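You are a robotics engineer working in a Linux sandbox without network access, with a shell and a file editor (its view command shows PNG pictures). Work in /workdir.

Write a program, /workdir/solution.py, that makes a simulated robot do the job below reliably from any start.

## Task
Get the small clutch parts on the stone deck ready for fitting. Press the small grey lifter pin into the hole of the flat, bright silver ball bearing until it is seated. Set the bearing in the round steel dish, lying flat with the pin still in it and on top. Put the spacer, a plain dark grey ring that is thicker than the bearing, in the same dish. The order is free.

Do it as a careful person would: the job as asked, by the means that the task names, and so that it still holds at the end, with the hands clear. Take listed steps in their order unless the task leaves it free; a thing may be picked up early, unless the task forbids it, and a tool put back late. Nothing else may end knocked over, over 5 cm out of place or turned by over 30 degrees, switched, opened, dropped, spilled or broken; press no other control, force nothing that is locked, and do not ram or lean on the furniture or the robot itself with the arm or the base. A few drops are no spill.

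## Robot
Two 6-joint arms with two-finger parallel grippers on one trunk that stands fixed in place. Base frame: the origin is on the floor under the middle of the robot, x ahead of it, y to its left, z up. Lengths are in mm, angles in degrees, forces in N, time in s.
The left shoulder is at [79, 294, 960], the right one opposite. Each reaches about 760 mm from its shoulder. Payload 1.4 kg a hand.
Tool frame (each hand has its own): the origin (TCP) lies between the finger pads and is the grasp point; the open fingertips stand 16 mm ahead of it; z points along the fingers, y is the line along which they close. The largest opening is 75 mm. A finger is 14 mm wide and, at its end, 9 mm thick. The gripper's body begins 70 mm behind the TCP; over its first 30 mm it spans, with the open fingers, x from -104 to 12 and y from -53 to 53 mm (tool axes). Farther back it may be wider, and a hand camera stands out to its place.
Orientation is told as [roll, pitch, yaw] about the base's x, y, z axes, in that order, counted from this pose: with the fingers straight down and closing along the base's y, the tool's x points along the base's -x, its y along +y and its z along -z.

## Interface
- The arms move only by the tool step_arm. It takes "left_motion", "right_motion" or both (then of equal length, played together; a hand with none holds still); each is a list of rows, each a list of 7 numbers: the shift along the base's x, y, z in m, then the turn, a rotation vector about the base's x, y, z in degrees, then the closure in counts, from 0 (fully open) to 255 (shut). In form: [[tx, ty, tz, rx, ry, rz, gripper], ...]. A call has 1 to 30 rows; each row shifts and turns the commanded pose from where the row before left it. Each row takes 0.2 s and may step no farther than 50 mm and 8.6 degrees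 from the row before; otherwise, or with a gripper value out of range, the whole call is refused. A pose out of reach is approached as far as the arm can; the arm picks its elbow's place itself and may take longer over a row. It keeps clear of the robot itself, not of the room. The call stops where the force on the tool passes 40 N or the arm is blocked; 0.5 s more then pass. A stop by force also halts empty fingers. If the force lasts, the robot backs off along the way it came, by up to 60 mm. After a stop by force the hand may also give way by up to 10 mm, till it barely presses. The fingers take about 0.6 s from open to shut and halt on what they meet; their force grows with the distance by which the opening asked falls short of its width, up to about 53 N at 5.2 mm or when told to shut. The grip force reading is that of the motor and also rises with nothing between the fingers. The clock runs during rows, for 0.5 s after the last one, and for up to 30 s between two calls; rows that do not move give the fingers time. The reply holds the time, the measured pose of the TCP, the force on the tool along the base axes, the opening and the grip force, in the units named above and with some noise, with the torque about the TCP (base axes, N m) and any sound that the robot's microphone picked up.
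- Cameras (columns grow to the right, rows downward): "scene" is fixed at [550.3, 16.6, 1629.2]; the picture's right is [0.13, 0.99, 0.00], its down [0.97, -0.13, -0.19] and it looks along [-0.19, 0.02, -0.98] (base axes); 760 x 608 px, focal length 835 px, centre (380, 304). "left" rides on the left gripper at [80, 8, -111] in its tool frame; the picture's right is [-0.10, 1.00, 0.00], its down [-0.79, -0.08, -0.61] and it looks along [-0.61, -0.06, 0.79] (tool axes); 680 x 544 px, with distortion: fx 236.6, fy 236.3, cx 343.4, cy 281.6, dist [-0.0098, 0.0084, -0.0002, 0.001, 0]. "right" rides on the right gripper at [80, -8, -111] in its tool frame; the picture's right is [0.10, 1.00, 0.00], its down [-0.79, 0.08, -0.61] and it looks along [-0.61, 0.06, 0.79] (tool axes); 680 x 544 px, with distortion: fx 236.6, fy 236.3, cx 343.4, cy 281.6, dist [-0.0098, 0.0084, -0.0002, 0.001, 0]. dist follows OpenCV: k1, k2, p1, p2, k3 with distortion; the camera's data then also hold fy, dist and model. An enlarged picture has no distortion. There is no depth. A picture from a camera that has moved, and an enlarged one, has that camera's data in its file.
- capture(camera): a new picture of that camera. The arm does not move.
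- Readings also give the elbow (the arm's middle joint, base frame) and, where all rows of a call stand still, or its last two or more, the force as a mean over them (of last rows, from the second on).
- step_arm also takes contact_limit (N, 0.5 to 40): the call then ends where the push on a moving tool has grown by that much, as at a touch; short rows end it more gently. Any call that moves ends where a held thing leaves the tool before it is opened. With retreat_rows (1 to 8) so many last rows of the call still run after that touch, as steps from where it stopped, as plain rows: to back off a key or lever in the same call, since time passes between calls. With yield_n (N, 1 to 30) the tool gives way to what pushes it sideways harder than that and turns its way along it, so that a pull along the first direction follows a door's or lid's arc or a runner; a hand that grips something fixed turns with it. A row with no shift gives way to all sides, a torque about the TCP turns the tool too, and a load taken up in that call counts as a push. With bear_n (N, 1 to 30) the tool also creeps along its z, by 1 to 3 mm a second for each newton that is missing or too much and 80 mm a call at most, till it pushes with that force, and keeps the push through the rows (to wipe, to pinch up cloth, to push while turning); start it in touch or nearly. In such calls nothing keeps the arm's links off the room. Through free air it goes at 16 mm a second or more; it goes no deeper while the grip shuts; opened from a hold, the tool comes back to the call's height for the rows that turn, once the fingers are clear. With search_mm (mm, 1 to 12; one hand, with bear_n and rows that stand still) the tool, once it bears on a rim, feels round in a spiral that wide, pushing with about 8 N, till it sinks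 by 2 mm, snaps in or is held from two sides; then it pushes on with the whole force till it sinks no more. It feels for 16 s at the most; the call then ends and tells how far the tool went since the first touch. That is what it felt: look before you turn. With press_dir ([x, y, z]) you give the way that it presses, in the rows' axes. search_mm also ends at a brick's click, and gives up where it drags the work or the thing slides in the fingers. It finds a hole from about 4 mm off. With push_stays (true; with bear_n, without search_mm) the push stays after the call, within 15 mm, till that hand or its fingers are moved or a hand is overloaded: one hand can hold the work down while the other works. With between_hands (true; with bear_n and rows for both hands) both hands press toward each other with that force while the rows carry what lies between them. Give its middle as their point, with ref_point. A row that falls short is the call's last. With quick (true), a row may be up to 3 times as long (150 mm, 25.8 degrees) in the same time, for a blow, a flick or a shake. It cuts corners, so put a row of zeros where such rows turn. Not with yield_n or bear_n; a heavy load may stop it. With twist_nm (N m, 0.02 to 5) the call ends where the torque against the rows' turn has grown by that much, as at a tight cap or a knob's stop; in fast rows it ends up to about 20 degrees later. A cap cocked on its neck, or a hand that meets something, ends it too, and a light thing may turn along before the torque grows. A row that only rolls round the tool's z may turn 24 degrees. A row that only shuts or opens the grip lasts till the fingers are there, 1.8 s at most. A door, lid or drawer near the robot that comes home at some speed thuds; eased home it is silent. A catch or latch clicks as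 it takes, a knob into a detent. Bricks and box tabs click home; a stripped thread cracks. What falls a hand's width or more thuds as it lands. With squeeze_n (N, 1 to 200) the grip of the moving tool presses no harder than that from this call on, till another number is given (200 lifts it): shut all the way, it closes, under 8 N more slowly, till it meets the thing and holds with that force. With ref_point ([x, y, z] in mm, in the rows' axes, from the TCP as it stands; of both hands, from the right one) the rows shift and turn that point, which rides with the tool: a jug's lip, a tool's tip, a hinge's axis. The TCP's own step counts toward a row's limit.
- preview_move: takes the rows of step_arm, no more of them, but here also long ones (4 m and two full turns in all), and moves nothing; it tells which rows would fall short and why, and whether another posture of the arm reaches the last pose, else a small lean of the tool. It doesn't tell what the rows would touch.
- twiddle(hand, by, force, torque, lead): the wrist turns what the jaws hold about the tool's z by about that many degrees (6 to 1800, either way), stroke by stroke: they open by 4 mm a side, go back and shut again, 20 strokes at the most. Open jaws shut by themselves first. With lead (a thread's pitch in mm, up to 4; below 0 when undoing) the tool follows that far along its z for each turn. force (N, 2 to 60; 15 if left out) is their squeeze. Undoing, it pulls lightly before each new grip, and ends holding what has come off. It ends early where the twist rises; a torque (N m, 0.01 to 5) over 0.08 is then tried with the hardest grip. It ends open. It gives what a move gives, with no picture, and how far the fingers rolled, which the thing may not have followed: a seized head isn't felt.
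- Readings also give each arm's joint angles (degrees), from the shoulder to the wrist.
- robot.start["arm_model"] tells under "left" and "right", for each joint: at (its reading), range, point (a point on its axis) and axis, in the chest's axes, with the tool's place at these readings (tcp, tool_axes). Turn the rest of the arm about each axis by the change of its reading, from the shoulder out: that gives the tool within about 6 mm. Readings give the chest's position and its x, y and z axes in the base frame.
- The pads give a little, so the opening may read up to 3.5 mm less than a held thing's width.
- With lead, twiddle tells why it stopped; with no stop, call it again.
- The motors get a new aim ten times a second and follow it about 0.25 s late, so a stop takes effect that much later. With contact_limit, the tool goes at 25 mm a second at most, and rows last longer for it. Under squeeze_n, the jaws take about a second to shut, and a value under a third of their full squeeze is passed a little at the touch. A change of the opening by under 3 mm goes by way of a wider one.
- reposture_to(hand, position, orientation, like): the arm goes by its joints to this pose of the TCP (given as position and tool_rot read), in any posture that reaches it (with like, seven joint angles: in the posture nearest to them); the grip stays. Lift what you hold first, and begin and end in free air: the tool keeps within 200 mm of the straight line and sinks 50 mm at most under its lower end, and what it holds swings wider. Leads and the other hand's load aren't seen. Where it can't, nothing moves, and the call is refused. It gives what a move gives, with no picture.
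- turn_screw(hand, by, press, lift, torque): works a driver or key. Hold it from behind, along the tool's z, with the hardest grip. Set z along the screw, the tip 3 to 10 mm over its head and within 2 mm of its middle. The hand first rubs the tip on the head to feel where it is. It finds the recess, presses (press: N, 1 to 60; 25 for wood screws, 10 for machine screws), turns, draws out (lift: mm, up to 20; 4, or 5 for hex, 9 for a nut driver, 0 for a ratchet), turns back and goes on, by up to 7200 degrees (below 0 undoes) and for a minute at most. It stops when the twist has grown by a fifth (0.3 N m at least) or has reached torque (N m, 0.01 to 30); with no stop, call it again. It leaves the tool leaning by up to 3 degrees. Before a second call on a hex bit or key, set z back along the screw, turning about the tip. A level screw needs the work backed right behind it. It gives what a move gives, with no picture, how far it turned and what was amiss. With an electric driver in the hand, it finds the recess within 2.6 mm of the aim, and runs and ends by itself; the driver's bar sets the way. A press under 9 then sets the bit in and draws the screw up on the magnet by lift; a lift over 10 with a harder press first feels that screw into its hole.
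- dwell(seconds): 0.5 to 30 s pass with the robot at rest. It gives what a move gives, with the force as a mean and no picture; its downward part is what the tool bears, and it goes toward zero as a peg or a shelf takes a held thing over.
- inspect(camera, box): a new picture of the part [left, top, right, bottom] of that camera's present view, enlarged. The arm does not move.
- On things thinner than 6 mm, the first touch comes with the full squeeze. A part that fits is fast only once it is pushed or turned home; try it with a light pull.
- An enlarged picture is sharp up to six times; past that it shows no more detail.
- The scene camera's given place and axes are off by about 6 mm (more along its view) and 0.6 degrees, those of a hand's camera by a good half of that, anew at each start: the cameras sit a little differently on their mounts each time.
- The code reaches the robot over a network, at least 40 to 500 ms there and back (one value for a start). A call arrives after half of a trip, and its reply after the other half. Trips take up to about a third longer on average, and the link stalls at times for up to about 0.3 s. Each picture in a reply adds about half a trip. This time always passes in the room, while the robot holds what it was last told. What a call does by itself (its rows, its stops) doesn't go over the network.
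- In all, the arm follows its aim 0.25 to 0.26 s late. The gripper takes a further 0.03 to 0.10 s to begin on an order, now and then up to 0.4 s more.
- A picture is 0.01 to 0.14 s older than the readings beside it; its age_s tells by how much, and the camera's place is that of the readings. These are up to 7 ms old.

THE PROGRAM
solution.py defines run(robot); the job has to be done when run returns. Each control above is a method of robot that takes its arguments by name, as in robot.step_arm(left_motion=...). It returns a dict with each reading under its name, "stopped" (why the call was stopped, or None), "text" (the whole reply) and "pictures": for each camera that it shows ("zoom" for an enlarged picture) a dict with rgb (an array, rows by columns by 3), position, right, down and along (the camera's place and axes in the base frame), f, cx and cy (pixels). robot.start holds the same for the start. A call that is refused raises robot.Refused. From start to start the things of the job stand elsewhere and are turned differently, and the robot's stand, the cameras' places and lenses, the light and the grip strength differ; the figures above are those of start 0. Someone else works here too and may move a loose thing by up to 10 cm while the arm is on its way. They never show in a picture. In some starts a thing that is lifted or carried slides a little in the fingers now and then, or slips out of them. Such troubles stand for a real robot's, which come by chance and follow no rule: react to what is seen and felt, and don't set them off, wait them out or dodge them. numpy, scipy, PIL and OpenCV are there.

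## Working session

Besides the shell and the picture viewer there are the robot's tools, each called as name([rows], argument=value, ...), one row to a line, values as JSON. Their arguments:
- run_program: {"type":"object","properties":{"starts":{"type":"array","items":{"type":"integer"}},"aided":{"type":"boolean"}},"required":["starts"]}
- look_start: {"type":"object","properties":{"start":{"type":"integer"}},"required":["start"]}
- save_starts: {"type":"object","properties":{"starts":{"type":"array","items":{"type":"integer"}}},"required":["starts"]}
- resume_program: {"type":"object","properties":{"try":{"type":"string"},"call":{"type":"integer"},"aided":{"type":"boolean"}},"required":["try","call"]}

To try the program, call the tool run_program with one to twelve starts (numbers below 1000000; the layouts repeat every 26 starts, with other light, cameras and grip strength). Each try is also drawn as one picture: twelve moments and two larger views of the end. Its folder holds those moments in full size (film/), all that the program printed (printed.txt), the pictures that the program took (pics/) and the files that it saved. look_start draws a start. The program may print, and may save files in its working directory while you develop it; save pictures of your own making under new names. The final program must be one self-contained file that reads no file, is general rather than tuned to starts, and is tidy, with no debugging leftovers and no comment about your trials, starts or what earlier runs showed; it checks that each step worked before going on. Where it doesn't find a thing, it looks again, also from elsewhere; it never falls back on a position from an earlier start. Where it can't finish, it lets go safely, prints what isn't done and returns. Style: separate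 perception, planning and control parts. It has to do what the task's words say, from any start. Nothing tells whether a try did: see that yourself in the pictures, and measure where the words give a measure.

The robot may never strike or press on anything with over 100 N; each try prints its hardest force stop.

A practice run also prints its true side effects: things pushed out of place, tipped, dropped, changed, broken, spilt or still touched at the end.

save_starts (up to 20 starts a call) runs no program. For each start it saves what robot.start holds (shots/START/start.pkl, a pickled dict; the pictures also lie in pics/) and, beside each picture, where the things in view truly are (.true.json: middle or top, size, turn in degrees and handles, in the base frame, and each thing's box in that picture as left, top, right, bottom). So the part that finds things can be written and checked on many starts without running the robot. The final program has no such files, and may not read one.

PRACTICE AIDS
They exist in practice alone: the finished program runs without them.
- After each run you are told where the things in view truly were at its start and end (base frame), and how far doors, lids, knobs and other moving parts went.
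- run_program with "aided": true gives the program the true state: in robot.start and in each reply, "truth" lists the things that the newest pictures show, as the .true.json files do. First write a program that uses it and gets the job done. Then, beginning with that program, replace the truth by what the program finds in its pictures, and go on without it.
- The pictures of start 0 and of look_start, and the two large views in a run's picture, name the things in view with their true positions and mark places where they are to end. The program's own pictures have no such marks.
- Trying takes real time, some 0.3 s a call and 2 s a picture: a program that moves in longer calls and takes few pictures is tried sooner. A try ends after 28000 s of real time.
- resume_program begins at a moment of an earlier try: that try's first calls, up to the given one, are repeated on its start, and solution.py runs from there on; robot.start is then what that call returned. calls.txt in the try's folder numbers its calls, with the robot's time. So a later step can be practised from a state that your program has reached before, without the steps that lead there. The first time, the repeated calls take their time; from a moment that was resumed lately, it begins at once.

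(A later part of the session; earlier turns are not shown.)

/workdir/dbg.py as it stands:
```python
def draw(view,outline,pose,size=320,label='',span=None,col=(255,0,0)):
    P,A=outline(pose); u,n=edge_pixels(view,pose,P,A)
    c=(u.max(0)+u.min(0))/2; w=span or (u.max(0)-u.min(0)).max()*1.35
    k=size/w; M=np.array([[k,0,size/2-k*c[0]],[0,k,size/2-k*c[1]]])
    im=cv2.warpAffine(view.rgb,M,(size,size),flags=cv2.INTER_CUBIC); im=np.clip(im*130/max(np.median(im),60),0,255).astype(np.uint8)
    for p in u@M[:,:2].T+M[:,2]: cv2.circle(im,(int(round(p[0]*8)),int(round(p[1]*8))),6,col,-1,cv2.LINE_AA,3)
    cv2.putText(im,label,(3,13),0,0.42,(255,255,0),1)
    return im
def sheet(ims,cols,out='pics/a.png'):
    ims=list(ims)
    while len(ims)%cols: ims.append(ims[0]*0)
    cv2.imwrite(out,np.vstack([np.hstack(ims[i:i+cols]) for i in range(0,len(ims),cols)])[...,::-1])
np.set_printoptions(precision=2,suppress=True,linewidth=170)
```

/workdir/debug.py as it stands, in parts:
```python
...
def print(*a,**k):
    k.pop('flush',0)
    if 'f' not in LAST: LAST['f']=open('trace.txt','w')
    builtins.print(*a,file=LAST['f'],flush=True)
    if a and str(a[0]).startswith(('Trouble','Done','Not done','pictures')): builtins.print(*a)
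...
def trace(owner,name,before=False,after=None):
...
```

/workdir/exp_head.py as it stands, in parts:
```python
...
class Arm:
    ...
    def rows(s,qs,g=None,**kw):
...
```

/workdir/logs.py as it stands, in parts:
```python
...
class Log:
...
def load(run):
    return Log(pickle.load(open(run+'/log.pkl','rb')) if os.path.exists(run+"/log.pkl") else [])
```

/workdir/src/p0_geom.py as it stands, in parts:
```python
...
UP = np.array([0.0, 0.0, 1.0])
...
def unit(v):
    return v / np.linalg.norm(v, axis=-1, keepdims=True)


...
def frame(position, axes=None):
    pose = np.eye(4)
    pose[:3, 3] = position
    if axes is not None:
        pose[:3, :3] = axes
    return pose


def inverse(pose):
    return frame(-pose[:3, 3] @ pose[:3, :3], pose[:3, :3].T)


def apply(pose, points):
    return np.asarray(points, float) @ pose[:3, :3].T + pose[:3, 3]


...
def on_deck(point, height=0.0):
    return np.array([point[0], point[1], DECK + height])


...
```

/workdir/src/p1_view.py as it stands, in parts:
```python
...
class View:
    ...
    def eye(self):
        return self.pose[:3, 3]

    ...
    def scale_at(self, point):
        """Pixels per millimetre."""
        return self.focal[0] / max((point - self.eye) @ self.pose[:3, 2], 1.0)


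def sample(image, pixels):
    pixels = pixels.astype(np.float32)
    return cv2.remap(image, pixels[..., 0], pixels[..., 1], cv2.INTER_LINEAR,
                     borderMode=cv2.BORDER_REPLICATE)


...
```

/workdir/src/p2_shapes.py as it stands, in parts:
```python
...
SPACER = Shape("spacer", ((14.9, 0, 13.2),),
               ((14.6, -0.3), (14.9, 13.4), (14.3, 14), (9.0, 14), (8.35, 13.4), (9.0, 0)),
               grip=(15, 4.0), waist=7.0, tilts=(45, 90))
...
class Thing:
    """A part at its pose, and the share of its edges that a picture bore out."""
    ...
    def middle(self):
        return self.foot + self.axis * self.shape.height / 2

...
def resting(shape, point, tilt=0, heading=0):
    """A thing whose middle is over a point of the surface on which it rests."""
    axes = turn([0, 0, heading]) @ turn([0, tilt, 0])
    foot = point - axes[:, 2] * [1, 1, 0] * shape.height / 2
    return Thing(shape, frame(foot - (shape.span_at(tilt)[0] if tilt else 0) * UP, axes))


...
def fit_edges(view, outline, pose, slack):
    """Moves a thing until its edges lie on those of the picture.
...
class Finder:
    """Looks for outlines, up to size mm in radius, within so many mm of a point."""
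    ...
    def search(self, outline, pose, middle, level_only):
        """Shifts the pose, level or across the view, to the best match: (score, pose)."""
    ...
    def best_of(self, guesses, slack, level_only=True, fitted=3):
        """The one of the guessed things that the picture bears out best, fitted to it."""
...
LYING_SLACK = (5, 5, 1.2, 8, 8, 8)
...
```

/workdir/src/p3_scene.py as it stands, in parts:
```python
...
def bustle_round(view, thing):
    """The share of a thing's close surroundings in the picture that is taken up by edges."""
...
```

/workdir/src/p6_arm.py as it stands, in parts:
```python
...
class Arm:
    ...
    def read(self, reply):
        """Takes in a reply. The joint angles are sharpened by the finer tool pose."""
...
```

```bash
cd /workdir && sed -n 251,520p src/p7*.py; cat t_edge.py t_kind.py logs.py debug.py
```

```text
        """Sets the held thing down on the spot under it, lets go and lifts the hand."""
        lean = lean_for(arm.held) if put.lean is None else put.lean
        self.check_grip(arm)
        goal = put_pose(arm.held, put.spot, put.heading, lean)
        if put.lean is None and not arm.held.moved_by(goal).stands:
            raise Trouble("the %s has turned in the fingers" % arm.held.shape.name)
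        arm.settle(raised(goal, 10), 2.5)
        self.orient(arm)
        for depth in (1.0, 2.5, 4.0):
            arm.follow([(raised(goal, -depth), 0)], 12)
            if arm.pose[2, 3] < goal[2, 3] + 1.0:
                break
        if arm.pose[2, 3] > goal[2, 3] + 6:
            raise Trouble("the %s does not come down on its place" % arm.held.shape.name)
        arm.held = None
        arm.open_to(arm.gap + 16)
        arm.move(raised(arm.pose, 60), 45)

    def put_down(self, arm, put):
        self.carry(arm, put_pose(arm.held, put.spot, put.heading, put.lean))
        self.orient(arm)
        self.lower(arm, put)

    def deliver(self, arm):
        """Puts the held thing in the dish, or on the deck for another grip to take it there."""
        for _ in range(3):
            put = best_put(self.room, arm, arm.held, self.room.dish_spots(arm.held.shape))
            if put is None or put.cost > RELAY_COST:
                relays = relays_to_dish(self.room, self.arms, arm.held.moved_by(arm.pose))
                relay = best_put(self.room, arm, arm.held, relays)
                if relay is not None and (put is None or relay.cost < put.cost):
                    return self.put_down(arm, relay)
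            if put is None:
                raise Trouble("there is no place in reach for the %s" % arm.held.shape.name)
            self.carry(arm, put_pose(arm.held, put.spot, put.heading))
            dish = find_dish(self.orient(arm)) or find_dish(self.scene.wide())
            if dish is None:
                raise Trouble("the dish is not where it was")
            if apart(dish.foot, self.things[DISH].foot) < 6:
                return self.lower(arm, put)
            shift = frame(dish.foot - self.things[DISH].foot)
            self.things.update({shape: thing.moved_by(shift) for shape, thing in self.things.items()
                                if in_dish(thing.middle, self.things[DISH])})
        raise Trouble("the dish does not stay in its place")

    def bring_pin_over_bearing(self, arm):
        """Carries the pin over the bearing, also if that has been moved. Returns the heading."""
        for _ in range(5):
            bearing, lean = self.things[BEARING], lean_for(arm.held)
            put = best_put(self.room, arm, arm.held, seat_in(bearing), onto=BEARING)
            if put is None or not bearing.stands or not 0 < lean < JOINING_LEAN + 5:
                raise Trouble("the pin cannot be brought over the bearing in this grip")
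            self.carry(arm, put_pose(arm.held, put.spot, put.heading))
            view = self.orient(arm)
            self.check_grip(arm)
            seen = self.see(arm, bearing, 8)
            if seen is None:
                self.find_again(arm, view, BEARING)
                continue
            self.things[BEARING] = seen
            if abs(lean_for(arm.held) - lean) < 4:
                return put.heading
        raise Trouble("the bearing and the pin do not stay in their places")

    def find_again(self, arm, view, shape):
        """Looks round for a part that has gone from its place, without moving the arm."""
        found = {other: thing for other, thing in self.things.items() if other is not shape}
        found[arm.held.shape] = arm.held.moved_by(arm.pose)
        near = self.things[shape].foot
        self.gather(self.scene, self.scene.wide(), found, near)
        self.gather(arm.eye, view, found, near)
        if shape not in found:
            raise Trouble("the %s is not where it was" % shape.name)
        self.things[shape] = found[shape]

    def work_in(self, arm, heading):
        """Slides the tipped pin over the hole until its low edge catches, and rights it.

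        Tells whether the pin then stands in the mouth of the hole.
        """
        def pose(ahead, height, tip):
            return tipped_pose(arm.held, self.things[BEARING], heading, ahead, height, tip)

        for _ in range(3):
            arm.settle(pose(-4, 6, 9), 1.5, 3)
            bearing = self.see(arm, self.things[BEARING], 6)
            if bearing is None:
                return False
            self.things[BEARING] = bearing
            if apart(pose(-4, 6, 9)[:3, 3], arm.pose[:3, 3]) < 1.8:
                break
        arm.follow([(pose(-4, -1, 9), 0), (pose(-4, -1, 9), 3), (pose(4, -2, 9), 3),
                    (pose(3, -2, 3), 3.5), (pose(1, -2, 0), 4)], 10)
        return apply(arm.pose, arm.held.foot)[2] < bearing.foot[2] + BEARING_TOP - 1

    def press_home(self, arm):
        """Presses the held pin down, harder each time, until it snaps into its seat."""
        for force in (8, 12, 17, 24):
            if not self.link.heard_snap:
                arm.follow([(raised(arm.pose, -2), force), (raised(arm.pose, -3), force)], 10)

    def lifts_bearing(self, arm):
        """Lifts the pin, and tells whether the bearing comes along."""
        arm.follow([(arm.pose, 0), (raised(arm.pose, 20), 0)], 25)
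        view = arm.eye.close_up(apply(arm.pose, arm.held.foot), 75)
        left, fitted = self.things[BEARING], Thing(FITTED, arm.held.pose @ frame(-UP))
        left = Finder(view, left.middle, 10).best_of([left], STANDING_SLACK)
        finder = Finder(view.seen_from(arm.mount), fitted.middle, 8)
        fitted = finder.best_of([fitted], HELD_SLACK, level_only=False)
        if fitted.share < left.share or fitted.share < SURE and not self.link.heard_snap:
            return False
        arm.held = fitted
        del self.things[BEARING]
        return True

    def fit_pin(self, arm):
        """Presses the held pin into the bearing, which then hangs on it."""
        for _ in range(8):
            heading = self.bring_pin_over_bearing(arm)
            self.link.heard_snap = False
            if self.work_in(arm, heading):
                self.press_home(arm)
            if self.lifts_bearing(arm):
                if not self.link.heard_snap:
                    under = surface_at(apply(arm.pose, arm.held.foot), self.things[DISH])
                    arm.move(raised(put_pose(arm.held, under, heading), 3), 15)
                    self.press_home(arm)
                return
        raise Trouble("the pin does not go into the bearing")

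    def set_aside(self, arm):
        """Puts the held thing on the deck close by, upright if the hand can."""
        held = arm.held.moved_by(arm.pose)
        put = None
        if held.stands:
            spots = self.room.deck_spots(held.shape, lambda spots: (
                np.linalg.norm(spots - on_deck(held.middle), axis=1)
                + np.maximum(np.linalg.norm(spots - on_deck(arm.chain.foot), axis=1) - 530, 0)), 8)
            put = best_put(self.room, arm, arm.held, list(enumerate(spots)))
        put = put or best_release(arm, arm.held, releases_near(self.room, arm, held))
        if put is None:
            raise Trouble("there is no place in reach for the %s" % held.shape.name)
        self.put_down(arm, put)

    def let_go(self):
        """Sets down whatever is still held, and opens the hands."""
        for arm in self.arms:
            try:
                if arm.held is not None and arm.gap > 3:
                    self.set_aside(arm)
            finally:
                arm.held = None
                if arm.closure == 255:
                    arm.open_to(arm.gap + 16)

    def withdraw(self):
        """Ends with empty hands, clear of everything."""
        for step in [self.let_go] + [partial(self.park, arm) for arm in self.arms]:
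            try:
                step()
            except Trouble as trouble:
                print("Trouble: %s." % trouble)


# ======================================================================================
# The job
# ======================================================================================

ROUNDS = 20
TROUBLES_IN_A_ROW = 5
SPACER_TRIES = 3


def is_placed(thing, dish):
    """Whether a part is in the dish; the bearing also has to lie flat with its pin on top."""
    return (thing is not None and in_dish(thing.middle, dish)
            and (thing.shape is SPACER or thing.shape is FITTED and thing.stands))


def still_to_do(worker):
    """What the last survey showed to be undone."""
    things, undone = worker.things, []
    if not is_placed(things.get(SPACER), things.get(DISH)):
        undone.append("the spacer is not seen in the dish")
    if not worker.link.heard_snap:
        undone.append("the pin has not snapped into the bearing")
    if not is_placed(things.get(FITTED), things.get(DISH)):
        undone.append("the bearing is not seen lying flat in the dish with the pin on top")
    return undone


def take_by(worker, route, thing):
    if route is None:
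        worker.letdowns.append(thing)
        raise Trouble("the %s is out of reach" % thing.shape.name)
    worker.take(route)


def stand_up(worker, thing):
    route = route_to_right(worker.room, worker.arms, thing)
    take_by(worker, route, thing)
    worker.set_aside(route.arm)


def move_to_dish(worker, thing):
    route = route_to_dish(worker.room, worker.arms, thing)
    take_by(worker, route, thing)
    if thing.shape is FITTED:
        worker.press_home(route.arm)
    worker.deliver(route.arm)


def join_pin_and_bearing(worker, setbacks):
    route, direct = route_to_join(worker.room, worker.arms, setbacks)
    take_by(worker, route, worker.things[PIN])
    if direct:
        worker.fit_pin(route.arm)
        worker.deliver(route.arm)
    else:
        worker.put_down(route.arm, route.put)


def next_step(worker, setbacks):
    """Does the next thing that the last survey calls for. Tells whether there was one.

    A part that is missing, or a spacer that cannot be had, does not hold up the rest.
    """
    things, missing = worker.things, missing_in(worker.things)
    shapes = [SPACER] if PIN in missing or BEARING in missing else PARTS
    left = [things[shape] for shape in shapes
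            if shape in things and not is_placed(things[shape], things[DISH])]
    if missing and not left:
        raise Trouble("the %s is not to be found" % missing[0].name)
    if setbacks >= SPACER_TRIES and len(left) > 1 and left[0].shape is SPACER:
        left, setbacks = left[1:], setbacks - SPACER_TRIES
    fallen = [thing for thing in left if not thing.stands]
    rake = first_of(*(route_to_rake(worker.room, worker.arms, thing) for thing in left))
    if rake is not None and setbacks != 2:    # after two setbacks an awkward grip gets its turn
        worker.rake(rake)
    elif fallen:
        stand_up(worker, fallen[0])
    elif left and left[0].shape in (SPACER, FITTED):
        move_to_dish(worker, left[0])
    elif left:
        join_pin_and_bearing(worker, setbacks)
    return bool(left)


def run(robot):
    worker = Worker(robot)
    troubles = []
    for rounds_left in range(ROUNDS, -1, -1):
        try:
            worker.let_go()
            worker.survey()
            if rounds_left == 0 or not next_step(worker, len(troubles)):
                break
            troubles.clear()
        except Trouble as trouble:
            print("Trouble: %s." % trouble)
            troubles.append(trouble)
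            if len(troubles) == TROUBLES_IN_A_ROW:
                break
    worker.withdraw()
    undone = still_to_do(worker)
    print("Not done: %s." % "; ".join(undone) if undone
          else "Done: the bearing with its pin, and the spacer, are in the dish.")
from logs import *
import re
for f in sorted(glob.glob('runs/0[234]*_*/trace.txt')):
    T=open(f).read(); idx=[int(i) for m,s,i in re.findall(r'True -> <spacer .*? t(\d+) s([\d.]+)> #(\d+)',T) if float(s)>0.25 and int(m)>70]
    if not idx: continue
    try: L=load(f[:-10])
    except Exception as e: print(f,e); continue
    for i in idx[:6]:
        tag,v,e=L[i]; th=Thing(SPACER,e[1][1]); b=bustle_round(v,th)
        print(f[5:-10],i,th.middle.round(),'eye z %.0f'%v.eye[2],'share %.2f raw %.2f bustle %.2f'%(e[1][2],e[1][2]+2*b,b))
from logs import *
exec(open('dbg.py').read())
rows=[]; ims=[]
for d in sorted(glob.glob('runs/029*')+glob.glob('runs/03[026]*')):
    L=load(d)
    if not len(L): continue
    T=open(d+'/trace.txt').read(); i=T.find('heard: snap'); 
    first=min([int(x) for x in re.findall(r'#(\d+)',T[i:])] or [9999])
    n=0
    for k,r in enumerate(L.rows):
        if r[0]=='recognise' and r[6][1][0].startswith('bearing') and r[6][1][2]>.5 and r[1][2,3]>1300 and n<8:
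            n+=1; _,v,e=L[k]; a,b=(recognise(v,e[0],[s],False) for s in(BEARING,FITTED))
            rows.append((k>=first,a.share,b.share,d[5:],k,angle_between(v.eye-e[0],UP)))
            if k>=first and b.share-a.share<.06 and len(ims)<10 and not any(x[3]==d[5:] and x[0] for x in rows[:-1]):
                for t in(a,b): ims.append(draw(v,lambda p:t.shape.outline(apply(inverse(p),v.eye)),t.pose,300,d[5:]+' %.2f'%t.share,span=45*v.scale_at(t.foot)))
for j in(False,True):
    R=[r for r in rows if r[0]==j]; m=np.array([(r[2]-r[1])*(1 if j else -1) for r in R]); own=np.array([r[2 if j else 1] for r in R])
    print('joined',j,len(R),'margin',np.percentile(m,[0,5,25,50,100]),'own',np.percentile(own,[0,5,50]))
    for i in np.argsort(m)[:6]: print('   ',R[i][3:5],'%.2f %.2f view %.0f'%(R[i][1],R[i][2],R[i][5]))
sheet(ims,4)
from solution import *
import pickle,glob,os
class Log:
    def __init__(self,rows): self.rows=rows
    def __len__(self): return len(self.rows)
    def __getitem__(self,i):
        tag,pose,f,c,dist,rgb,extra=self.rows[i]
        v=View.__new__(View); v.pose,v.focal,v.centre,v.distortion=pose,f,c,dist
        if isinstance(rgb,np.ndarray) and rgb.ndim==1: rgb=cv2.imdecode(rgb,1)
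        v.rgb=rgb.astype(np.float32); v.shade=blur(np.log(v.rgb+12),.8); v.size=np.array(rgb.shape[1::-1]); return tag,v,extra
def load(run):
    return Log(pickle.load(open(run+'/log.pkl','rb')) if os.path.exists(run+"/log.pkl") else [])


# ---- development logging
import pickle, time, functools
np.set_printoptions(precision=1,suppress=True,linewidth=200)
LOG=[]; LAST={}
import builtins
def print(*a,**k):
    k.pop('flush',0)
    if 'f' not in LAST: LAST['f']=open('trace.txt','w')
    builtins.print(*a,file=LAST['f'],flush=True)
    if a and str(a[0]).startswith(('Trouble','Done','Not done','pictures')): builtins.print(*a)
def keep(tag,v,extra=None): LOG.append((tag,v.pose,v.focal,v.centre,v.distortion,cv2.imencode('.jpg',v.rgb.astype(np.uint8),[cv2.IMWRITE_JPEG_QUALITY,97])[1].ravel(),extra))
def short(x):
    if isinstance(x,Thing): return f"<{x.shape.name[:14]} {x.foot} t{x.tilt:.0f} s{x.share:.2f}>"
    if isinstance(x,Arm): return x.hand
    if isinstance(x,Shape): return x.name
    if isinstance(x,Choice): return f"[c{x.cost:.0f} {x.spot} h{x.heading:.0f} l{x.lean} r{x.roll}]"
    if isinstance(x,Route): return f"R(c{x.cost:.0f} {x.arm.hand} {short(x.thing)} {short(x.pick)} {short(x.put)})"
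    if isinstance(x,np.ndarray): return str(x[:3,3]) if x.shape==(4,4) else str(x) if x.size<7 else '.'
    if isinstance(x,(int,float,str,bool,np.bool_,np.floating)) or x is None: return f"{x:.1f}" if isinstance(x,float) else str(x)
    return '.'
def now(): return f"{LAST.get('t',0):6.1f}"
def trace(owner,name,before=False,after=None):
    f=owner[name] if isinstance(owner,dict) else getattr(owner,name)
    def g(*a,**k):
        s=' '.join(t for t in map(short,a) if t!='.')
        if before: print(now(),name,s,flush=True)
        r=f(*a,**k)
        if not before or after: print(now(),'  ',name,'' if before else s,'->',short(r),after(r,*a) if after else '',flush=True)
        return r
    if isinstance(owner,dict): owner[name]=g
    else: setattr(owner,name,g)
def patch():
    G=globals()
    rd=Arm.read
    def read(self,reply):
        rd(self,reply); LAST['t']=reply['t']; self.reply=reply
        for l in reply.get('text','').split('\n'):
            if 'snap' in l and l.startswith('heard'): LAST['snap']=1
            if l.startswith(('heard','stopped')) or 'reach' in l or 'first touch' in l: print(now(),'    !!',self.hand,l)
    Arm.read=read
    for n in ('wide','close_up'):
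        def mk(f):
            def g(self,*a):
                v=f(self,*a); LAST['view']=v; LAST['n']=LAST.get('n',0)+1; return v
            return g
        setattr(Eye,n,mk(getattr(Eye,n)))
    rec=G['recognise']
    def recognise(view,place,shapes,fallen,unlikely=()):
        r=rec(view,place,shapes,fallen,unlikely); keep('recognise',view,(place,r and (r.shape.name,r.pose,r.share))); return r
    G['recognise']=recognise
    bo=Finder.best_of
    def best_of(self,guesses,slack,level_only=True,fitted=3):
        r=bo(self,guesses,slack,level_only,fitted)
        if not level_only: print(now(),'      held',r.shape.name,'d',difference(r.pose,guesses[len(guesses)//2].pose),f'lean {lean_for(r):.1f} s{r.share:.2f}'); keep('held',self.view,(r.shape.name,r.pose,r.share))
        return r
    Finder.best_of=best_of
    cp=DeckMap.camera_pose
    def camera_pose(self,view,rough):
        r=cp(self,view,rough); print(now(),'      fix',None if r is None else difference(r,view.pose),f'z {view.eye[2]-DECK:.0f} front {self.front:.0f}')
        if r is None: keep('nofix',view)
        return r
    DeckMap.camera_pose=camera_pose
    def after_see(r,w,arm,thing,within): keep('see',LAST['view'],(thing.shape.name,thing.pose,within,r and (r.pose,r.share))); return f'#{len(LOG)-1}'
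    trace(G,'recognise',after=lambda r,*a:f'#{len(LOG)-1}'); trace(G,'find_dish')
    for n in ('rake','survey','take','deliver','put_down','fit_pin','find_again','set_aside'):
        if hasattr(Worker,n): trace(Worker,n,True)
    trace(Worker,'see',after=after_see)
    trace(Worker,'work_in',after=lambda r,w,arm,h:f"off {(apply(arm.pose,arm.held.foot)-w.things[BEARING].foot)@turn([0,0,h])}")
    trace(Worker,'lifts_bearing'); trace(Arm,'calibrate_mount')
    fo=Arm.follow
    def follow(self,legs,speed):
        r=fo(self,legs,speed)
        if legs[-1][1]: print(now(),'      pushed',legs[-1][1],'foot',apply(self.pose,self.held.foot) if self.held else None,'miss',difference(self.pose,legs[-1][0]),'F',self.reply[self.hand+'_wrist_force'])
        elif speed<=25: print(now(),'         miss',difference(self.pose,legs[-1][0])[:3],'sag',(self.sag*10).round().astype(int),'elbow %.0f'%self.joints[2],'F',self.reply[self.hand+'_wrist_force'])
        return r
    Arm.follow=follow
    ot=Arm.open_to
    def open_to(self,gap):
        ot(self,gap); print(now(),'      open_to',self.hand,round(gap),'gap',self.gap,'at',self.pose[:3,3],'corner z %.1f'%(min(apply(self.pose,[x,0,15.7])[2] for x in(-6.5,6.5))-DECK))
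    Arm.open_to=open_to
    sh=Arm.shut
    def shut(self,*a):
        p=self.pose; sh(self,*a); print(now(),'      shut',self.hand,'gap',self.gap,'moved',difference(self.pose,p)[:3],'corner z %.1f'%(min(apply(self.pose,[x,0,15.7])[2] for x in(-6.5,6.5))-DECK))
    Arm.shut=shut
    lw=Worker.lower
    def lower(self,arm,put):
        h=arm.held; print(now(),'   lower',short(put)); lw(self,arm,put)
    Worker.lower=lower
patch()
_run=run
def run(robot):
    t0=time.time()
    try: _run(robot)
    finally:
        pickle.dump(LOG,open('log.pkl','wb')); print('pictures',LAST.get('n'),'real',round(time.time()-t0))
```

```bash
cd /workdir && export OMP_NUM_THREADS=1 OPENBLAS_NUM_THREADS=1 && python3 t_edge.py 2>&1 | tail -40; ls runs/*/log.pkl | wc -l; cat dbg.py t_log.py; df -h . | tail -1
```

```text
038_start161 90 [ 596. -141.  735.] eye z 933 share 0.27 raw 0.27 bustle 0.00
038_start161 182 [ 596. -141.  735.] eye z 931 share 0.28 raw 0.28 bustle 0.00
038_start161 278 [ 596. -140.  735.] eye z 931 share 0.30 raw 0.30 bustle 0.00
038_start161 369 [ 596. -141.  735.] eye z 932 share 0.28 raw 0.28 bustle 0.00
039_start161 29 [512. 242. 749.] eye z 1625 share 0.36 raw 0.47 bustle 0.05
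039_start161 30 [509. 245. 749.] eye z 1625 share 0.60 raw 0.63 bustle 0.02
039_start25 20 [536.  17. 735.] eye z 1995 share 0.81 raw 0.81 bustle 0.00
041_start13 46 [554.  12. 735.] eye z 1602 share 0.44 raw 0.47 bustle 0.02
041_start13 57 [548.   9. 735.] eye z 929 share 0.28 raw 0.46 bustle 0.09
041_start13 58 [546.   9. 735.] eye z 929 share 0.45 raw 0.60 bustle 0.07
041_start13 71 [547.  12. 735.] eye z 932 share 0.57 raw 0.57 bustle 0.00
Traceback (most recent call last):
  File "/workdir/t_edge.py", line 9, in <module>
    tag,v,e=L[i]; th=Thing(SPACER,e[1][1]); b=bustle_round(v,th)
            ~^^^
  File "/workdir/logs.py", line 7, in __getitem__
    tag,pose,f,c,dist,rgb,extra=self.rows[i]
                                ~~~~~~~~~^^^
IndexError: list index out of range
192
def draw(view,outline,pose,size=320,label='',span=None,col=(255,0,0)):
    P,A=outline(pose); u,n=edge_pixels(view,pose,P,A)
    c=(u.max(0)+u.min(0))/2; w=span or (u.max(0)-u.min(0)).max()*1.35
    k=size/w; M=np.array([[k,0,size/2-k*c[0]],[0,k,size/2-k*c[1]]])
    im=cv2.warpAffine(view.rgb,M,(size,size),flags=cv2.INTER_CUBIC); im=np.clip(im*130/max(np.median(im),60),0,255).astype(np.uint8)
    for p in u@M[:,:2].T+M[:,2]: cv2.circle(im,(int(round(p[0]*8)),int(round(p[1]*8))),6,col,-1,cv2.LINE_AA,3)
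    cv2.putText(im,label,(3,13),0,0.42,(255,255,0),1)
    return im
def sheet(ims,cols,out='pics/a.png'):
    ims=list(ims)
    while len(ims)%cols: ims.append(ims[0]*0)
    cv2.imwrite(out,np.vstack([np.hstack(ims[i:i+cols]) for i in range(0,len(ims),cols)])[...,::-1])
np.set_printoptions(precision=2,suppress=True,linewidth=170)
from logs import *
import sys
exec(open('dbg.py').read())
SH={s.name:s for s in PARTS}
ims=[]
for spec in sys.argv[1:]:
    run,idx=spec.split(':'); L=load(glob.glob('runs/%s_start%s'%tuple(run.split('.')))[0])
    for i in map(int,idx.split(',')):
        tag,v,e=L[i]; lab=f'{run} #{i} {tag}'
        if tag=='see': s=SH[e[0]]; pose=e[3][0] if e[3] else e[1]; lab+=' %.2f'%e[3][1] if e[3] else ' None'
        elif tag=='held': s=SH[e[0]]; pose=e[1]; lab+=' %.2f'%e[2]
        elif tag=='recognise': s=SH[e[1][0]]; pose=e[1][1]; lab+=' %.2f'%e[1][2]
        else:
            im=cv2.resize(v.rgb.astype(np.uint8),(340,340)); cv2.putText(im,lab,(3,13),0,0.42,(255,255,0),1); ims.append(im); continue
        ims.append(draw(v,lambda p:s.outline(apply(inverse(p),v.eye)),pose,340,lab,span=62*v.scale_at(pose[:3,3])))
sheet(ims,min(len(ims),5))
/dev/vda        252G  2.8G   79G   4% /
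```

```bash
cd /workdir && export OMP_NUM_THREADS=1 OPENBLAS_NUM_THREADS=1 && grep -n "recognise" runs/041_start13/trace.txt | grep -i true | head -30; grep -n "see .*spacer.*t[89][0-9]" runs/0*/trace.txt | head -30; grep -c "True -> <" runs/03[6-9]*/trace.txt runs/04*/trace.txt | grep -v ":0"
```

```text
123: 340.0    recognise [545.2   8.4 720. ] True -> <spacer [555.6   5.6 734.9] t89 s0.44> #46
124: 340.0    recognise [673.3 442.4 720. ] True -> <spacer [676.1 444.  734.9] t88 s0.12> #47
136: 359.7    recognise [542.3   3.7 720. ] True -> <spacer [549.9   2.7 734.8] t91 s0.28> #57
137: 359.7    recognise [556.8  17.3 720. ] True -> <spacer [548.8   2.9 734.6] t89 s0.45> #58
138: 359.7    recognise [ 717.  -191.8  720. ] True -> <spacer [ 716.4 -196.6  730.3] t43 s0.27> #59
139: 359.7    recognise [709.3 -88.5 720. ] True -> <spacer [722.3 -75.8 734.9] t87 s0.10> #60
140: 359.7    recognise [622.8  81.4 720. ] True -> <spacer [634.4  81.2 734.9] t93 s0.11> #61
152: 389.6    recognise [549.5  15.9 720. ] True -> <spacer [549.6   5.6 734.6] t89 s0.57> #71
runs/026_start25/trace.txt:47: 115.8    see right <spacer [535.7 -18.3 734.9] t90 s0.71> 10 -> <spacer [535.6 -18.1 732.6] t90 s0.85> #21
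runs/026_start25/trace.txt:52: 124.1    see right <spacer [535.6 -18.1 732.6] t90 s0.85> 5 -> <spacer [534.8 -17.8 731.9] t90 s0.89> #23
runs/026_start25/trace.txt:56: 129.5    see right <spacer [534.8 -17.8 731.9] t90 s0.89> 5 -> <spacer [535.3 -18.  732.3] t90 s0.95> #25
runs/027_start22/trace.txt:50: 123.9    see right <spacer [ 508.6 -266.5  734.9] t90 s0.71> 10 -> <spacer [ 511.2 -268.1  735. ] t90 s0.61> #20
runs/027_start22/trace.txt:53: 129.4    see right <spacer [ 511.2 -268.1  735. ] t90 s0.61> 5 -> None #21
runs/027_start22/trace.txt:71: 164.2    see right <spacer [ 508.6 -266.5  734.9] t90 s0.72> 10 -> <spacer [ 510.2 -267.7  735.2] t90 s0.71> #32
runs/027_start22/trace.txt:74: 169.4    see right <spacer [ 510.2 -267.7  735.2] t90 s0.71> 5 -> <spacer [ 510.8 -267.6  733.6] t89 s0.57> #33
runs/027_start22/trace.txt:78: 177.9    see right <spacer [ 510.8 -267.6  733.6] t89 s0.57> 5 -> <spacer [ 510.7 -267.8  734.9] t90 s0.75> #34
runs/027_start25/trace.txt:52: 131.3    see left <spacer [451.5 227.  734.9] t91 s0.57> 10 -> None #23
runs/027_start25/trace.txt:144: 277.1    see left <spacer [446.3 214.8 734.5] t88 s0.72> 10 -> <spacer [446.6 214.2 734.8] t88 s0.50> #100
runs/027_start25/trace.txt:147: 282.5    see left <spacer [446.6 214.2 734.8] t88 s0.50> 5 -> <spacer [446.5 213.9 734.1] t89 s0.55> #101
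runs/027_start25/trace.txt:149: 286.7    see left <spacer [446.5 213.9 734.1] t89 s0.55> 5 -> <spacer [447.6 213.9 733.3] t90 s0.69> #102
runs/032_start122/trace.txt:61: 136.0    see right <spacer [586.  -65.1 734.8] t89 s0.72> 10 -> <spacer [586.9 -65.2 732.7] t89 s0.91> #24
runs/032_start122/trace.txt:65: 141.8    see right <spacer [586.9 -65.2 732.7] t89 s0.91> 5 -> <spacer [587.3 -64.8 732.6] t89 s0.92> #25
runs/032_start122/trace.txt:69: 146.6    see right <spacer [587.3 -64.8 732.6] t89 s0.92> 5 -> <spacer [587.2 -63.3 733.3] t89 s0.90> #27
runs/032_start122/trace.txt:72: 148.5    see right <spacer [587.2 -63.3 733.3] t89 s0.90> 5 -> <spacer [587.3 -62.9 733.4] t89 s0.89> #29
runs/039_start25/trace.txt:52: 120.9    see left <spacer [540.9  12.2 734.9] t92 s0.81> 10 -> <spacer [541.2  11.4 732.6] t90 s0.87> #21
runs/039_start25/trace.txt:55: 126.0    see left <spacer [541.2  11.4 732.6] t90 s0.87> 5 -> <spacer [541.4  10.7 732.4] t90 s0.85> #22
runs/039_start25/trace.txt:61: 137.3    see left <spacer [541.4  10.7 732.4] t90 s0.85> 5 -> <spacer [541.   10.1 732.8] t90 s0.90> #23
runs/041_start13/trace.txt:156: 421.1    see left <spacer [549.6   5.6 734.6] t89 s0.57> 10 -> <spacer [550.    4.1 732.5] t89 s0.63> #72
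runs/041_start13/trace.txt:161: 430.4    see left <spacer [550.    4.1 732.5] t89 s0.63> 5 -> <spacer [550.5   3.1 732.6] t90 s0.61> #73
runs/041_start13/trace.txt:165: 438.1    see left <spacer [550.5   3.1 732.6] t90 s0.61> 5 -> <spacer [550.3   2.8 732.2] t90 s0.66> #74
runs/037_start143/trace.txt:1
runs/038_start161/trace.txt:120
runs/038_start163/trace.txt:3
runs/039_start161/trace.txt:2
runs/039_start25/trace.txt:1
runs/041_start1/trace.txt:1
runs/041_start13/trace.txt:8
runs/041_start8/trace.txt:326
```

```bash
cd /workdir && export OMP_NUM_THREADS=1 OPENBLAS_NUM_THREADS=1 && python3 t_log.py 039.161:29,30 039.25:20 041.13:46,57,58,71 
```

```text
(no output)
```

View /workdir/pics/a.png

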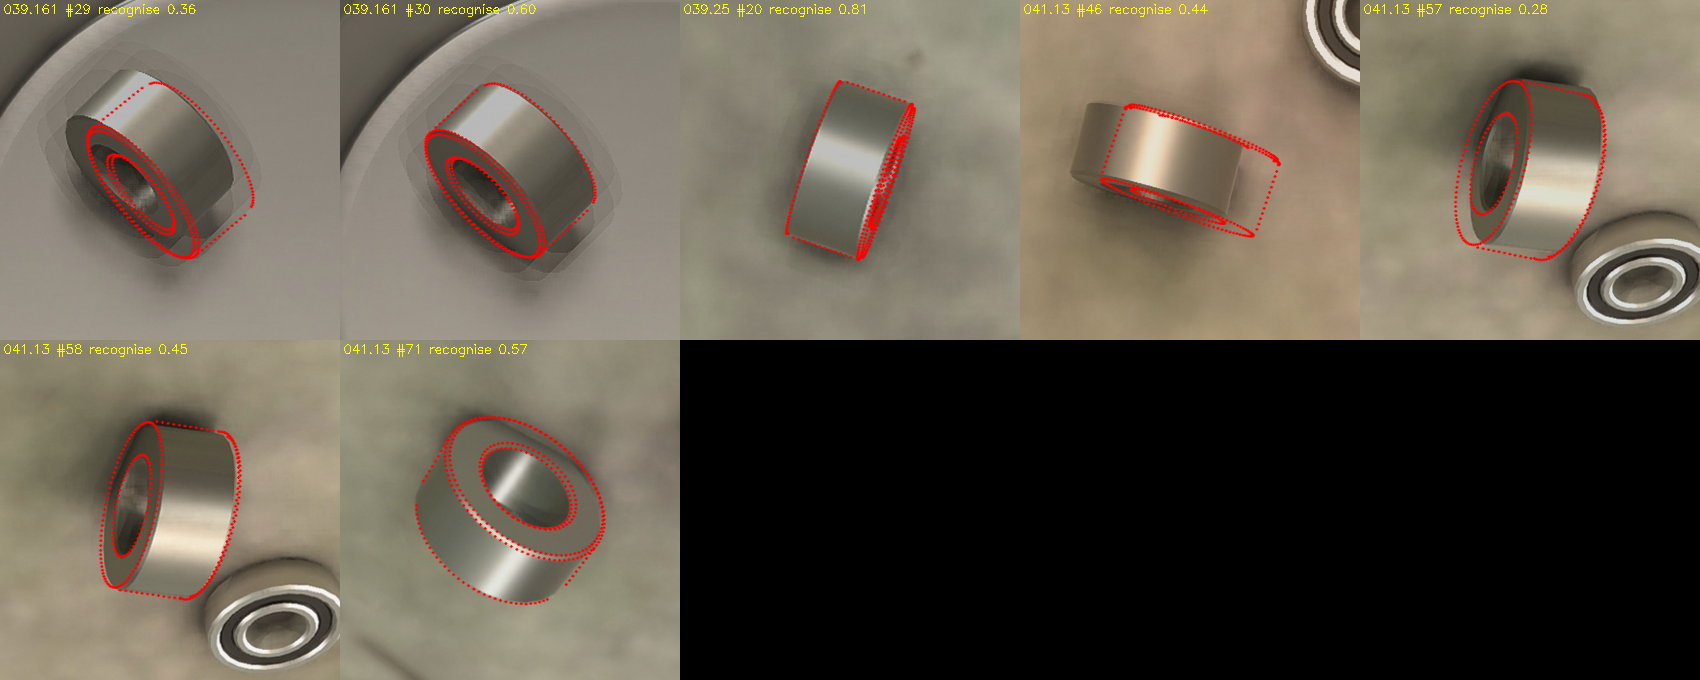

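```bash
cd /workdir && export OMP_NUM_THREADS=1 OPENBLAS_NUM_THREADS=1 && cat > t_edge2.py <<'E'
from logs import *
import re,sys
# collect cases
pos=[];neg=[]
for d in sorted(glob.glob('runs/0[234]*_start*')):
    if not os.path.exists(d+'/log.pkl') or not os.path.exists(d+'/trace.txt'): continue
    T=open(d+'/trace.txt').read()
    a=[int(i) for i in re.findall(r'True -> <.*?> #(\d+)',T)]
    b=[int(i) for i in re.findall(r'see \w+ <spacer [^>]* t[89]\d s[^>]*> \d+ -> .*#(\d+)',T)]
    if not a and not b: continue
    try: L=load(d)
    except Exception as e: continue
    for i in a[:14]+b:
        if i>=len(L): continue
        r=L.rows[i]
        if r[0]=='recognise': neg.append((d[5:],i,r,r[6][0],r[6][1][0],r[6][1][2],Thing(SPACER,r[6][1][1]).tilt))
        else: pos.append((d[5:],i,r,on_deck(Thing(SPACER,r[6][1]).middle),'see',0,90))
print(len(pos),len(neg))
for c in neg:
    if c[5]>0.3: print(c[0],c[1],c[3].round(),c[4],'%.2f'%c[5],'%.0f'%c[6])
pickle.dump((pos,neg),open('edge_cases.pkl','wb'))
E
python3 t_edge2.py
```

```text
22 30
037_start143 57 [605. 255. 734.] spacer 0.53 43
038_start163 36 [535. 239. 734.] spacer 0.46 39
038_start163 57 [535. 239. 734.] spacer 0.45 39
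038_start163 73 [535. 239. 734.] spacer 0.44 40
039_start161 29 [515. 229. 734.] spacer 0.36 90
039_start161 30 [505. 246. 734.] spacer 0.60 89
039_start25 20 [535.  14. 720.] spacer 0.81 92
041_start1 46 [ 537. -186.  720.] pin 0.48 61
041_start13 46 [545.   8. 720.] spacer 0.44 89
041_start13 58 [557.  17. 720.] spacer 0.45 89
041_start13 71 [549.  16. 720.] spacer 0.57 89
```

```bash
cd /workdir && export OMP_NUM_THREADS=1 OPENBLAS_NUM_THREADS=1 && cat > t_edge3.py <<'E'
from logs import *
import random
pos,neg=pickle.load(open('edge_cases.pkl','rb'))
P=[c for c in neg if (c[0],c[1]) in [('039_start161',29),('039_start161',30),('039_start25',20),('041_start13',46),('041_start13',57),('041_start13',58),('041_start13',71)]]
P+=[c for c in pos if c[2][1][2,3]>800]
N=[c for c in neg if c not in P and not any(c[0]==p[0] and c[1]==p[1] for p in P) and c[5]<0.33][:20] if 0 else []
random.seed(1)
for d in sorted(glob.glob('runs/03[6-9]_start*')):
    L=load(d); c=[i for i,r in enumerate(L.rows) if r[0]=='recognise' and (r[6][1][2]<0.3 or (r[6][1][0]!='spacer' and r[6][1][2]>0.6))]
    lo=[i for i in c if L.rows[i][6][1][2]<0.3]; hi=[i for i in c if i not in lo]
    for i in random.sample(lo,min(2,len(lo)))+random.sample(hi,min(1,len(hi))):
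        r=L.rows[i]; N.append((d[5:],i,r,r[6][0],r[6][1][0],r[6][1][2],0))
print(len(P),len(N))
pickle.dump((P,N),open('edge_set.pkl','wb'))
E
python3 t_edge3.py
cat > t_edge4.py <<'E'
from logs import *
import sys,time
exec(open('dbg.py').read())
P,N=pickle.load(open('edge_set.pkl','rb'))
def view(c): return Log([c[2]])[0][1]
def base(v,place,dz=0,fitted=4):
    f=Finder(v,place+6*UP,16)
    return f.best_of([resting(SPACER,place-dz*UP*(t==90),t,h) for t in SPACER.tilts for h in range(0,360,15)],LYING_SLACK,fitted=fitted)
def slid(v,t,steps):
    def outline(pose): return t.shape.outline(apply(inverse(pose),v.eye))
    side=unit(np.cross(t.axis,UP))
    return max([t]+[Thing(t.shape,*fit_edges(v,outline,frame(s*side)@t.pose,LYING_SLACK)) for s in steps],key=lambda x:x.share)
ims=[]
for c in (P if sys.argv[1]=='p' else N):
    v=view(c); t0=time.time()
    a=base(v,c[3]); b=base(v,c[3],2); d=slid(v,b,(-6,-4,-2,0,2,4,6)); e=base(v,c[3],2,10)
    print(c[0],c[1],c[4],'eye %.0f'%v.eye[2],'base %.2f low %.2f slid %.2f more %.2f'%(a.share,b.share,d.share,e.share),'bustle %.2f'%bustle_round(v,d),'z %.1f t%.0f'%(d.middle[2],d.tilt),'%.1fs'%(time.time()-t0),flush=True)
    if sys.argv[1]=='p' or d.share-2*bustle_round(v,d)>0.35: ims.append(draw(v,lambda p:SPACER.outline(apply(inverse(p),v.eye)),d.pose,260,'%s %d %.2f'%(c[0],c[1],d.share),span=62*v.scale_at(d.foot)))
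if ims: sheet(ims,7,'pics/%s.png'%sys.argv[1])
E
(python3 t_edge4.py n > n.txt &) ; python3 t_edge4.py p
```

```text
20 93
039_start161 29 spacer eye 1625 base 0.47 low 0.48 slid 0.60 more 0.48 bustle 0.02 z 746.8 t91 2.8s
039_start161 30 spacer eye 1625 base 0.64 low 0.71 slid 0.76 more 0.71 bustle 0.02 z 747.0 t89 2.5s
039_start25 20 spacer eye 1995 base 0.82 low 0.82 slid 0.82 more 0.82 bustle 0.00 z 732.7 t92 2.6s
041_start13 46 spacer eye 1602 base 0.50 low 0.50 slid 0.78 more 0.50 bustle 0.00 z 733.2 t88 2.7s
041_start13 57 spacer eye 929 base 0.47 low 0.47 slid 0.61 more 0.50 bustle 0.07 z 732.1 t95 2.5s
041_start13 58 spacer eye 929 base 0.58 low 0.76 slid 0.77 more 0.76 bustle 0.07 z 731.2 t90 2.5s
041_start13 71 spacer eye 932 base 0.55 low 0.69 slid 0.69 more 0.69 bustle 0.00 z 732.6 t88 2.7s
026_start25 21 see eye 803 base 0.85 low 0.87 slid 0.87 more 0.87 bustle 0.00 z 732.6 t89 2.7s
027_start22 20 see eye 938 base 0.63 low 0.79 slid 0.79 more 0.79 bustle 0.00 z 732.3 t89 2.7s
027_start22 21 see eye 898 base 0.48 low 0.56 slid 0.77 more 0.56 bustle 0.01 z 731.7 t89 2.9s
027_start22 32 see eye 937 base 0.69 low 0.87 slid 0.90 more 0.87 bustle 0.00 z 731.0 t89 2.7s
027_start22 33 see eye 900 base 0.58 low 0.88 slid 0.88 more 0.88 bustle 0.00 z 730.7 t89 2.5s
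027_start22 34 see eye 880 base 0.76 low 0.92 slid 0.96 more 0.92 bustle 0.03 z 728.0 t91 2.7s
027_start25 23 see eye 945 base 0.67 low 0.81 slid 0.83 more 0.81 bustle 0.01 z 732.2 t89 2.3s
027_start25 100 see eye 942 base 0.37 low 0.44 slid 0.64 more 0.44 bustle 0.00 z 732.2 t90 2.6s
027_start25 101 see eye 904 base 0.34 low 0.45 slid 0.71 more 0.45 bustle 0.00 z 731.5 t90 2.8s
027_start25 102 see eye 884 base 0.70 low 0.72 slid 0.77 more 0.72 bustle 0.03 z 731.2 t90 2.8s
032_start122 24 see eye 808 base 0.90 low 0.90 slid 0.90 more 0.90 bustle 0.00 z 732.8 t89 2.8s
039_start25 21 see eye 833 base 0.90 low 0.89 slid 0.89 more 0.89 bustle 0.00 z 732.7 t89 2.5s
041_start13 72 see eye 831 base 0.66 low 0.68 slid 0.69 more 0.68 bustle 0.01 z 731.2 t90 2.4s
```

```bash
cd /workdir && sleep 200; wc -l n.txt; python3 - <<'E'
import re
R=[]
for l in open('/workdir/n.txt'):
    m=re.search(r'base ([\d.]+) low ([\d.]+) slid ([\d.]+) more ([\d.]+) bustle ([\d.]+)',l); a=list(map(float,m.groups())); R.append((a[2]-2*a[4],l.strip()))
for r in sorted(R)[::-1][:16]: print('%.2f'%r[0],r[1])
E
```

```text
93 n.txt
0.58 038_start159 0 bearing eye 1742 base 0.60 low 0.60 slid 0.60 more 0.60 bustle 0.01 z 735.4 t44 1.9s
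0.57 039_start161 21 bearing eye 1625 base 0.57 low 0.57 slid 0.57 more 0.58 bustle 0.00 z 735.3 t45 2.7s
0.57 039_start155 11 bearing eye 1640 base 0.56 low 0.56 slid 0.57 more 0.56 bustle 0.00 z 735.3 t44 2.0s
0.57 038_start161 297 bearing eye 1625 base 0.57 low 0.57 slid 0.57 more 0.57 bustle 0.00 z 735.3 t45 1.8s
0.57 038_start155 14 bearing eye 1640 base 0.56 low 0.56 slid 0.57 more 0.56 bustle 0.00 z 735.3 t44 2.0s
0.57 037_start142 25 bearing with the pin eye 1636 base 0.57 low 0.57 slid 0.57 more 0.57 bustle 0.00 z 735.3 t45 2.4s
0.55 036_start137 13 bearing eye 1652 base 0.56 low 0.56 slid 0.57 more 0.56 bustle 0.01 z 735.3 t45 2.4s
0.54 037_start151 0 bearing eye 1718 base 0.56 low 0.56 slid 0.56 more 0.56 bustle 0.01 z 735.2 t46 2.0s
0.54 037_start146 27 bearing with the pin eye 1619 base 0.54 low 0.54 slid 0.54 more 0.54 bustle 0.00 z 749.3 t44 2.2s
0.53 037_start152 10 bearing eye 1616 base 0.53 low 0.53 slid 0.53 more 0.53 bustle 0.00 z 735.2 t46 2.4s
0.53 037_start133 0 bearing eye 1755 base 0.53 low 0.53 slid 0.53 more 0.53 bustle 0.00 z 735.1 t47 2.5s
0.52 038_start157 29 bearing with the pin eye 1643 base 0.51 low 0.51 slid 0.52 more 0.55 bustle 0.00 z 735.1 t47 2.4s
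0.52 038_start156 23 bearing with the pin eye 1712 base 0.51 low 0.51 slid 0.52 more 0.51 bustle 0.00 z 735.2 t47 2.8s
0.52 037_start150 12 bearing eye 1646 base 0.52 low 0.52 slid 0.52 more 0.53 bustle 0.00 z 735.4 t43 2.0s
0.51 039_start122 7 bearing eye 1729 base 0.52 low 0.52 slid 0.53 more 0.52 bustle 0.01 z 735.1 t47 2.0s
0.51 039_start120 16 bearing eye 1592 base 0.51 low 0.51 slid 0.51 more 0.51 bustle 0.00 z 735.3 t45 2.1s
```

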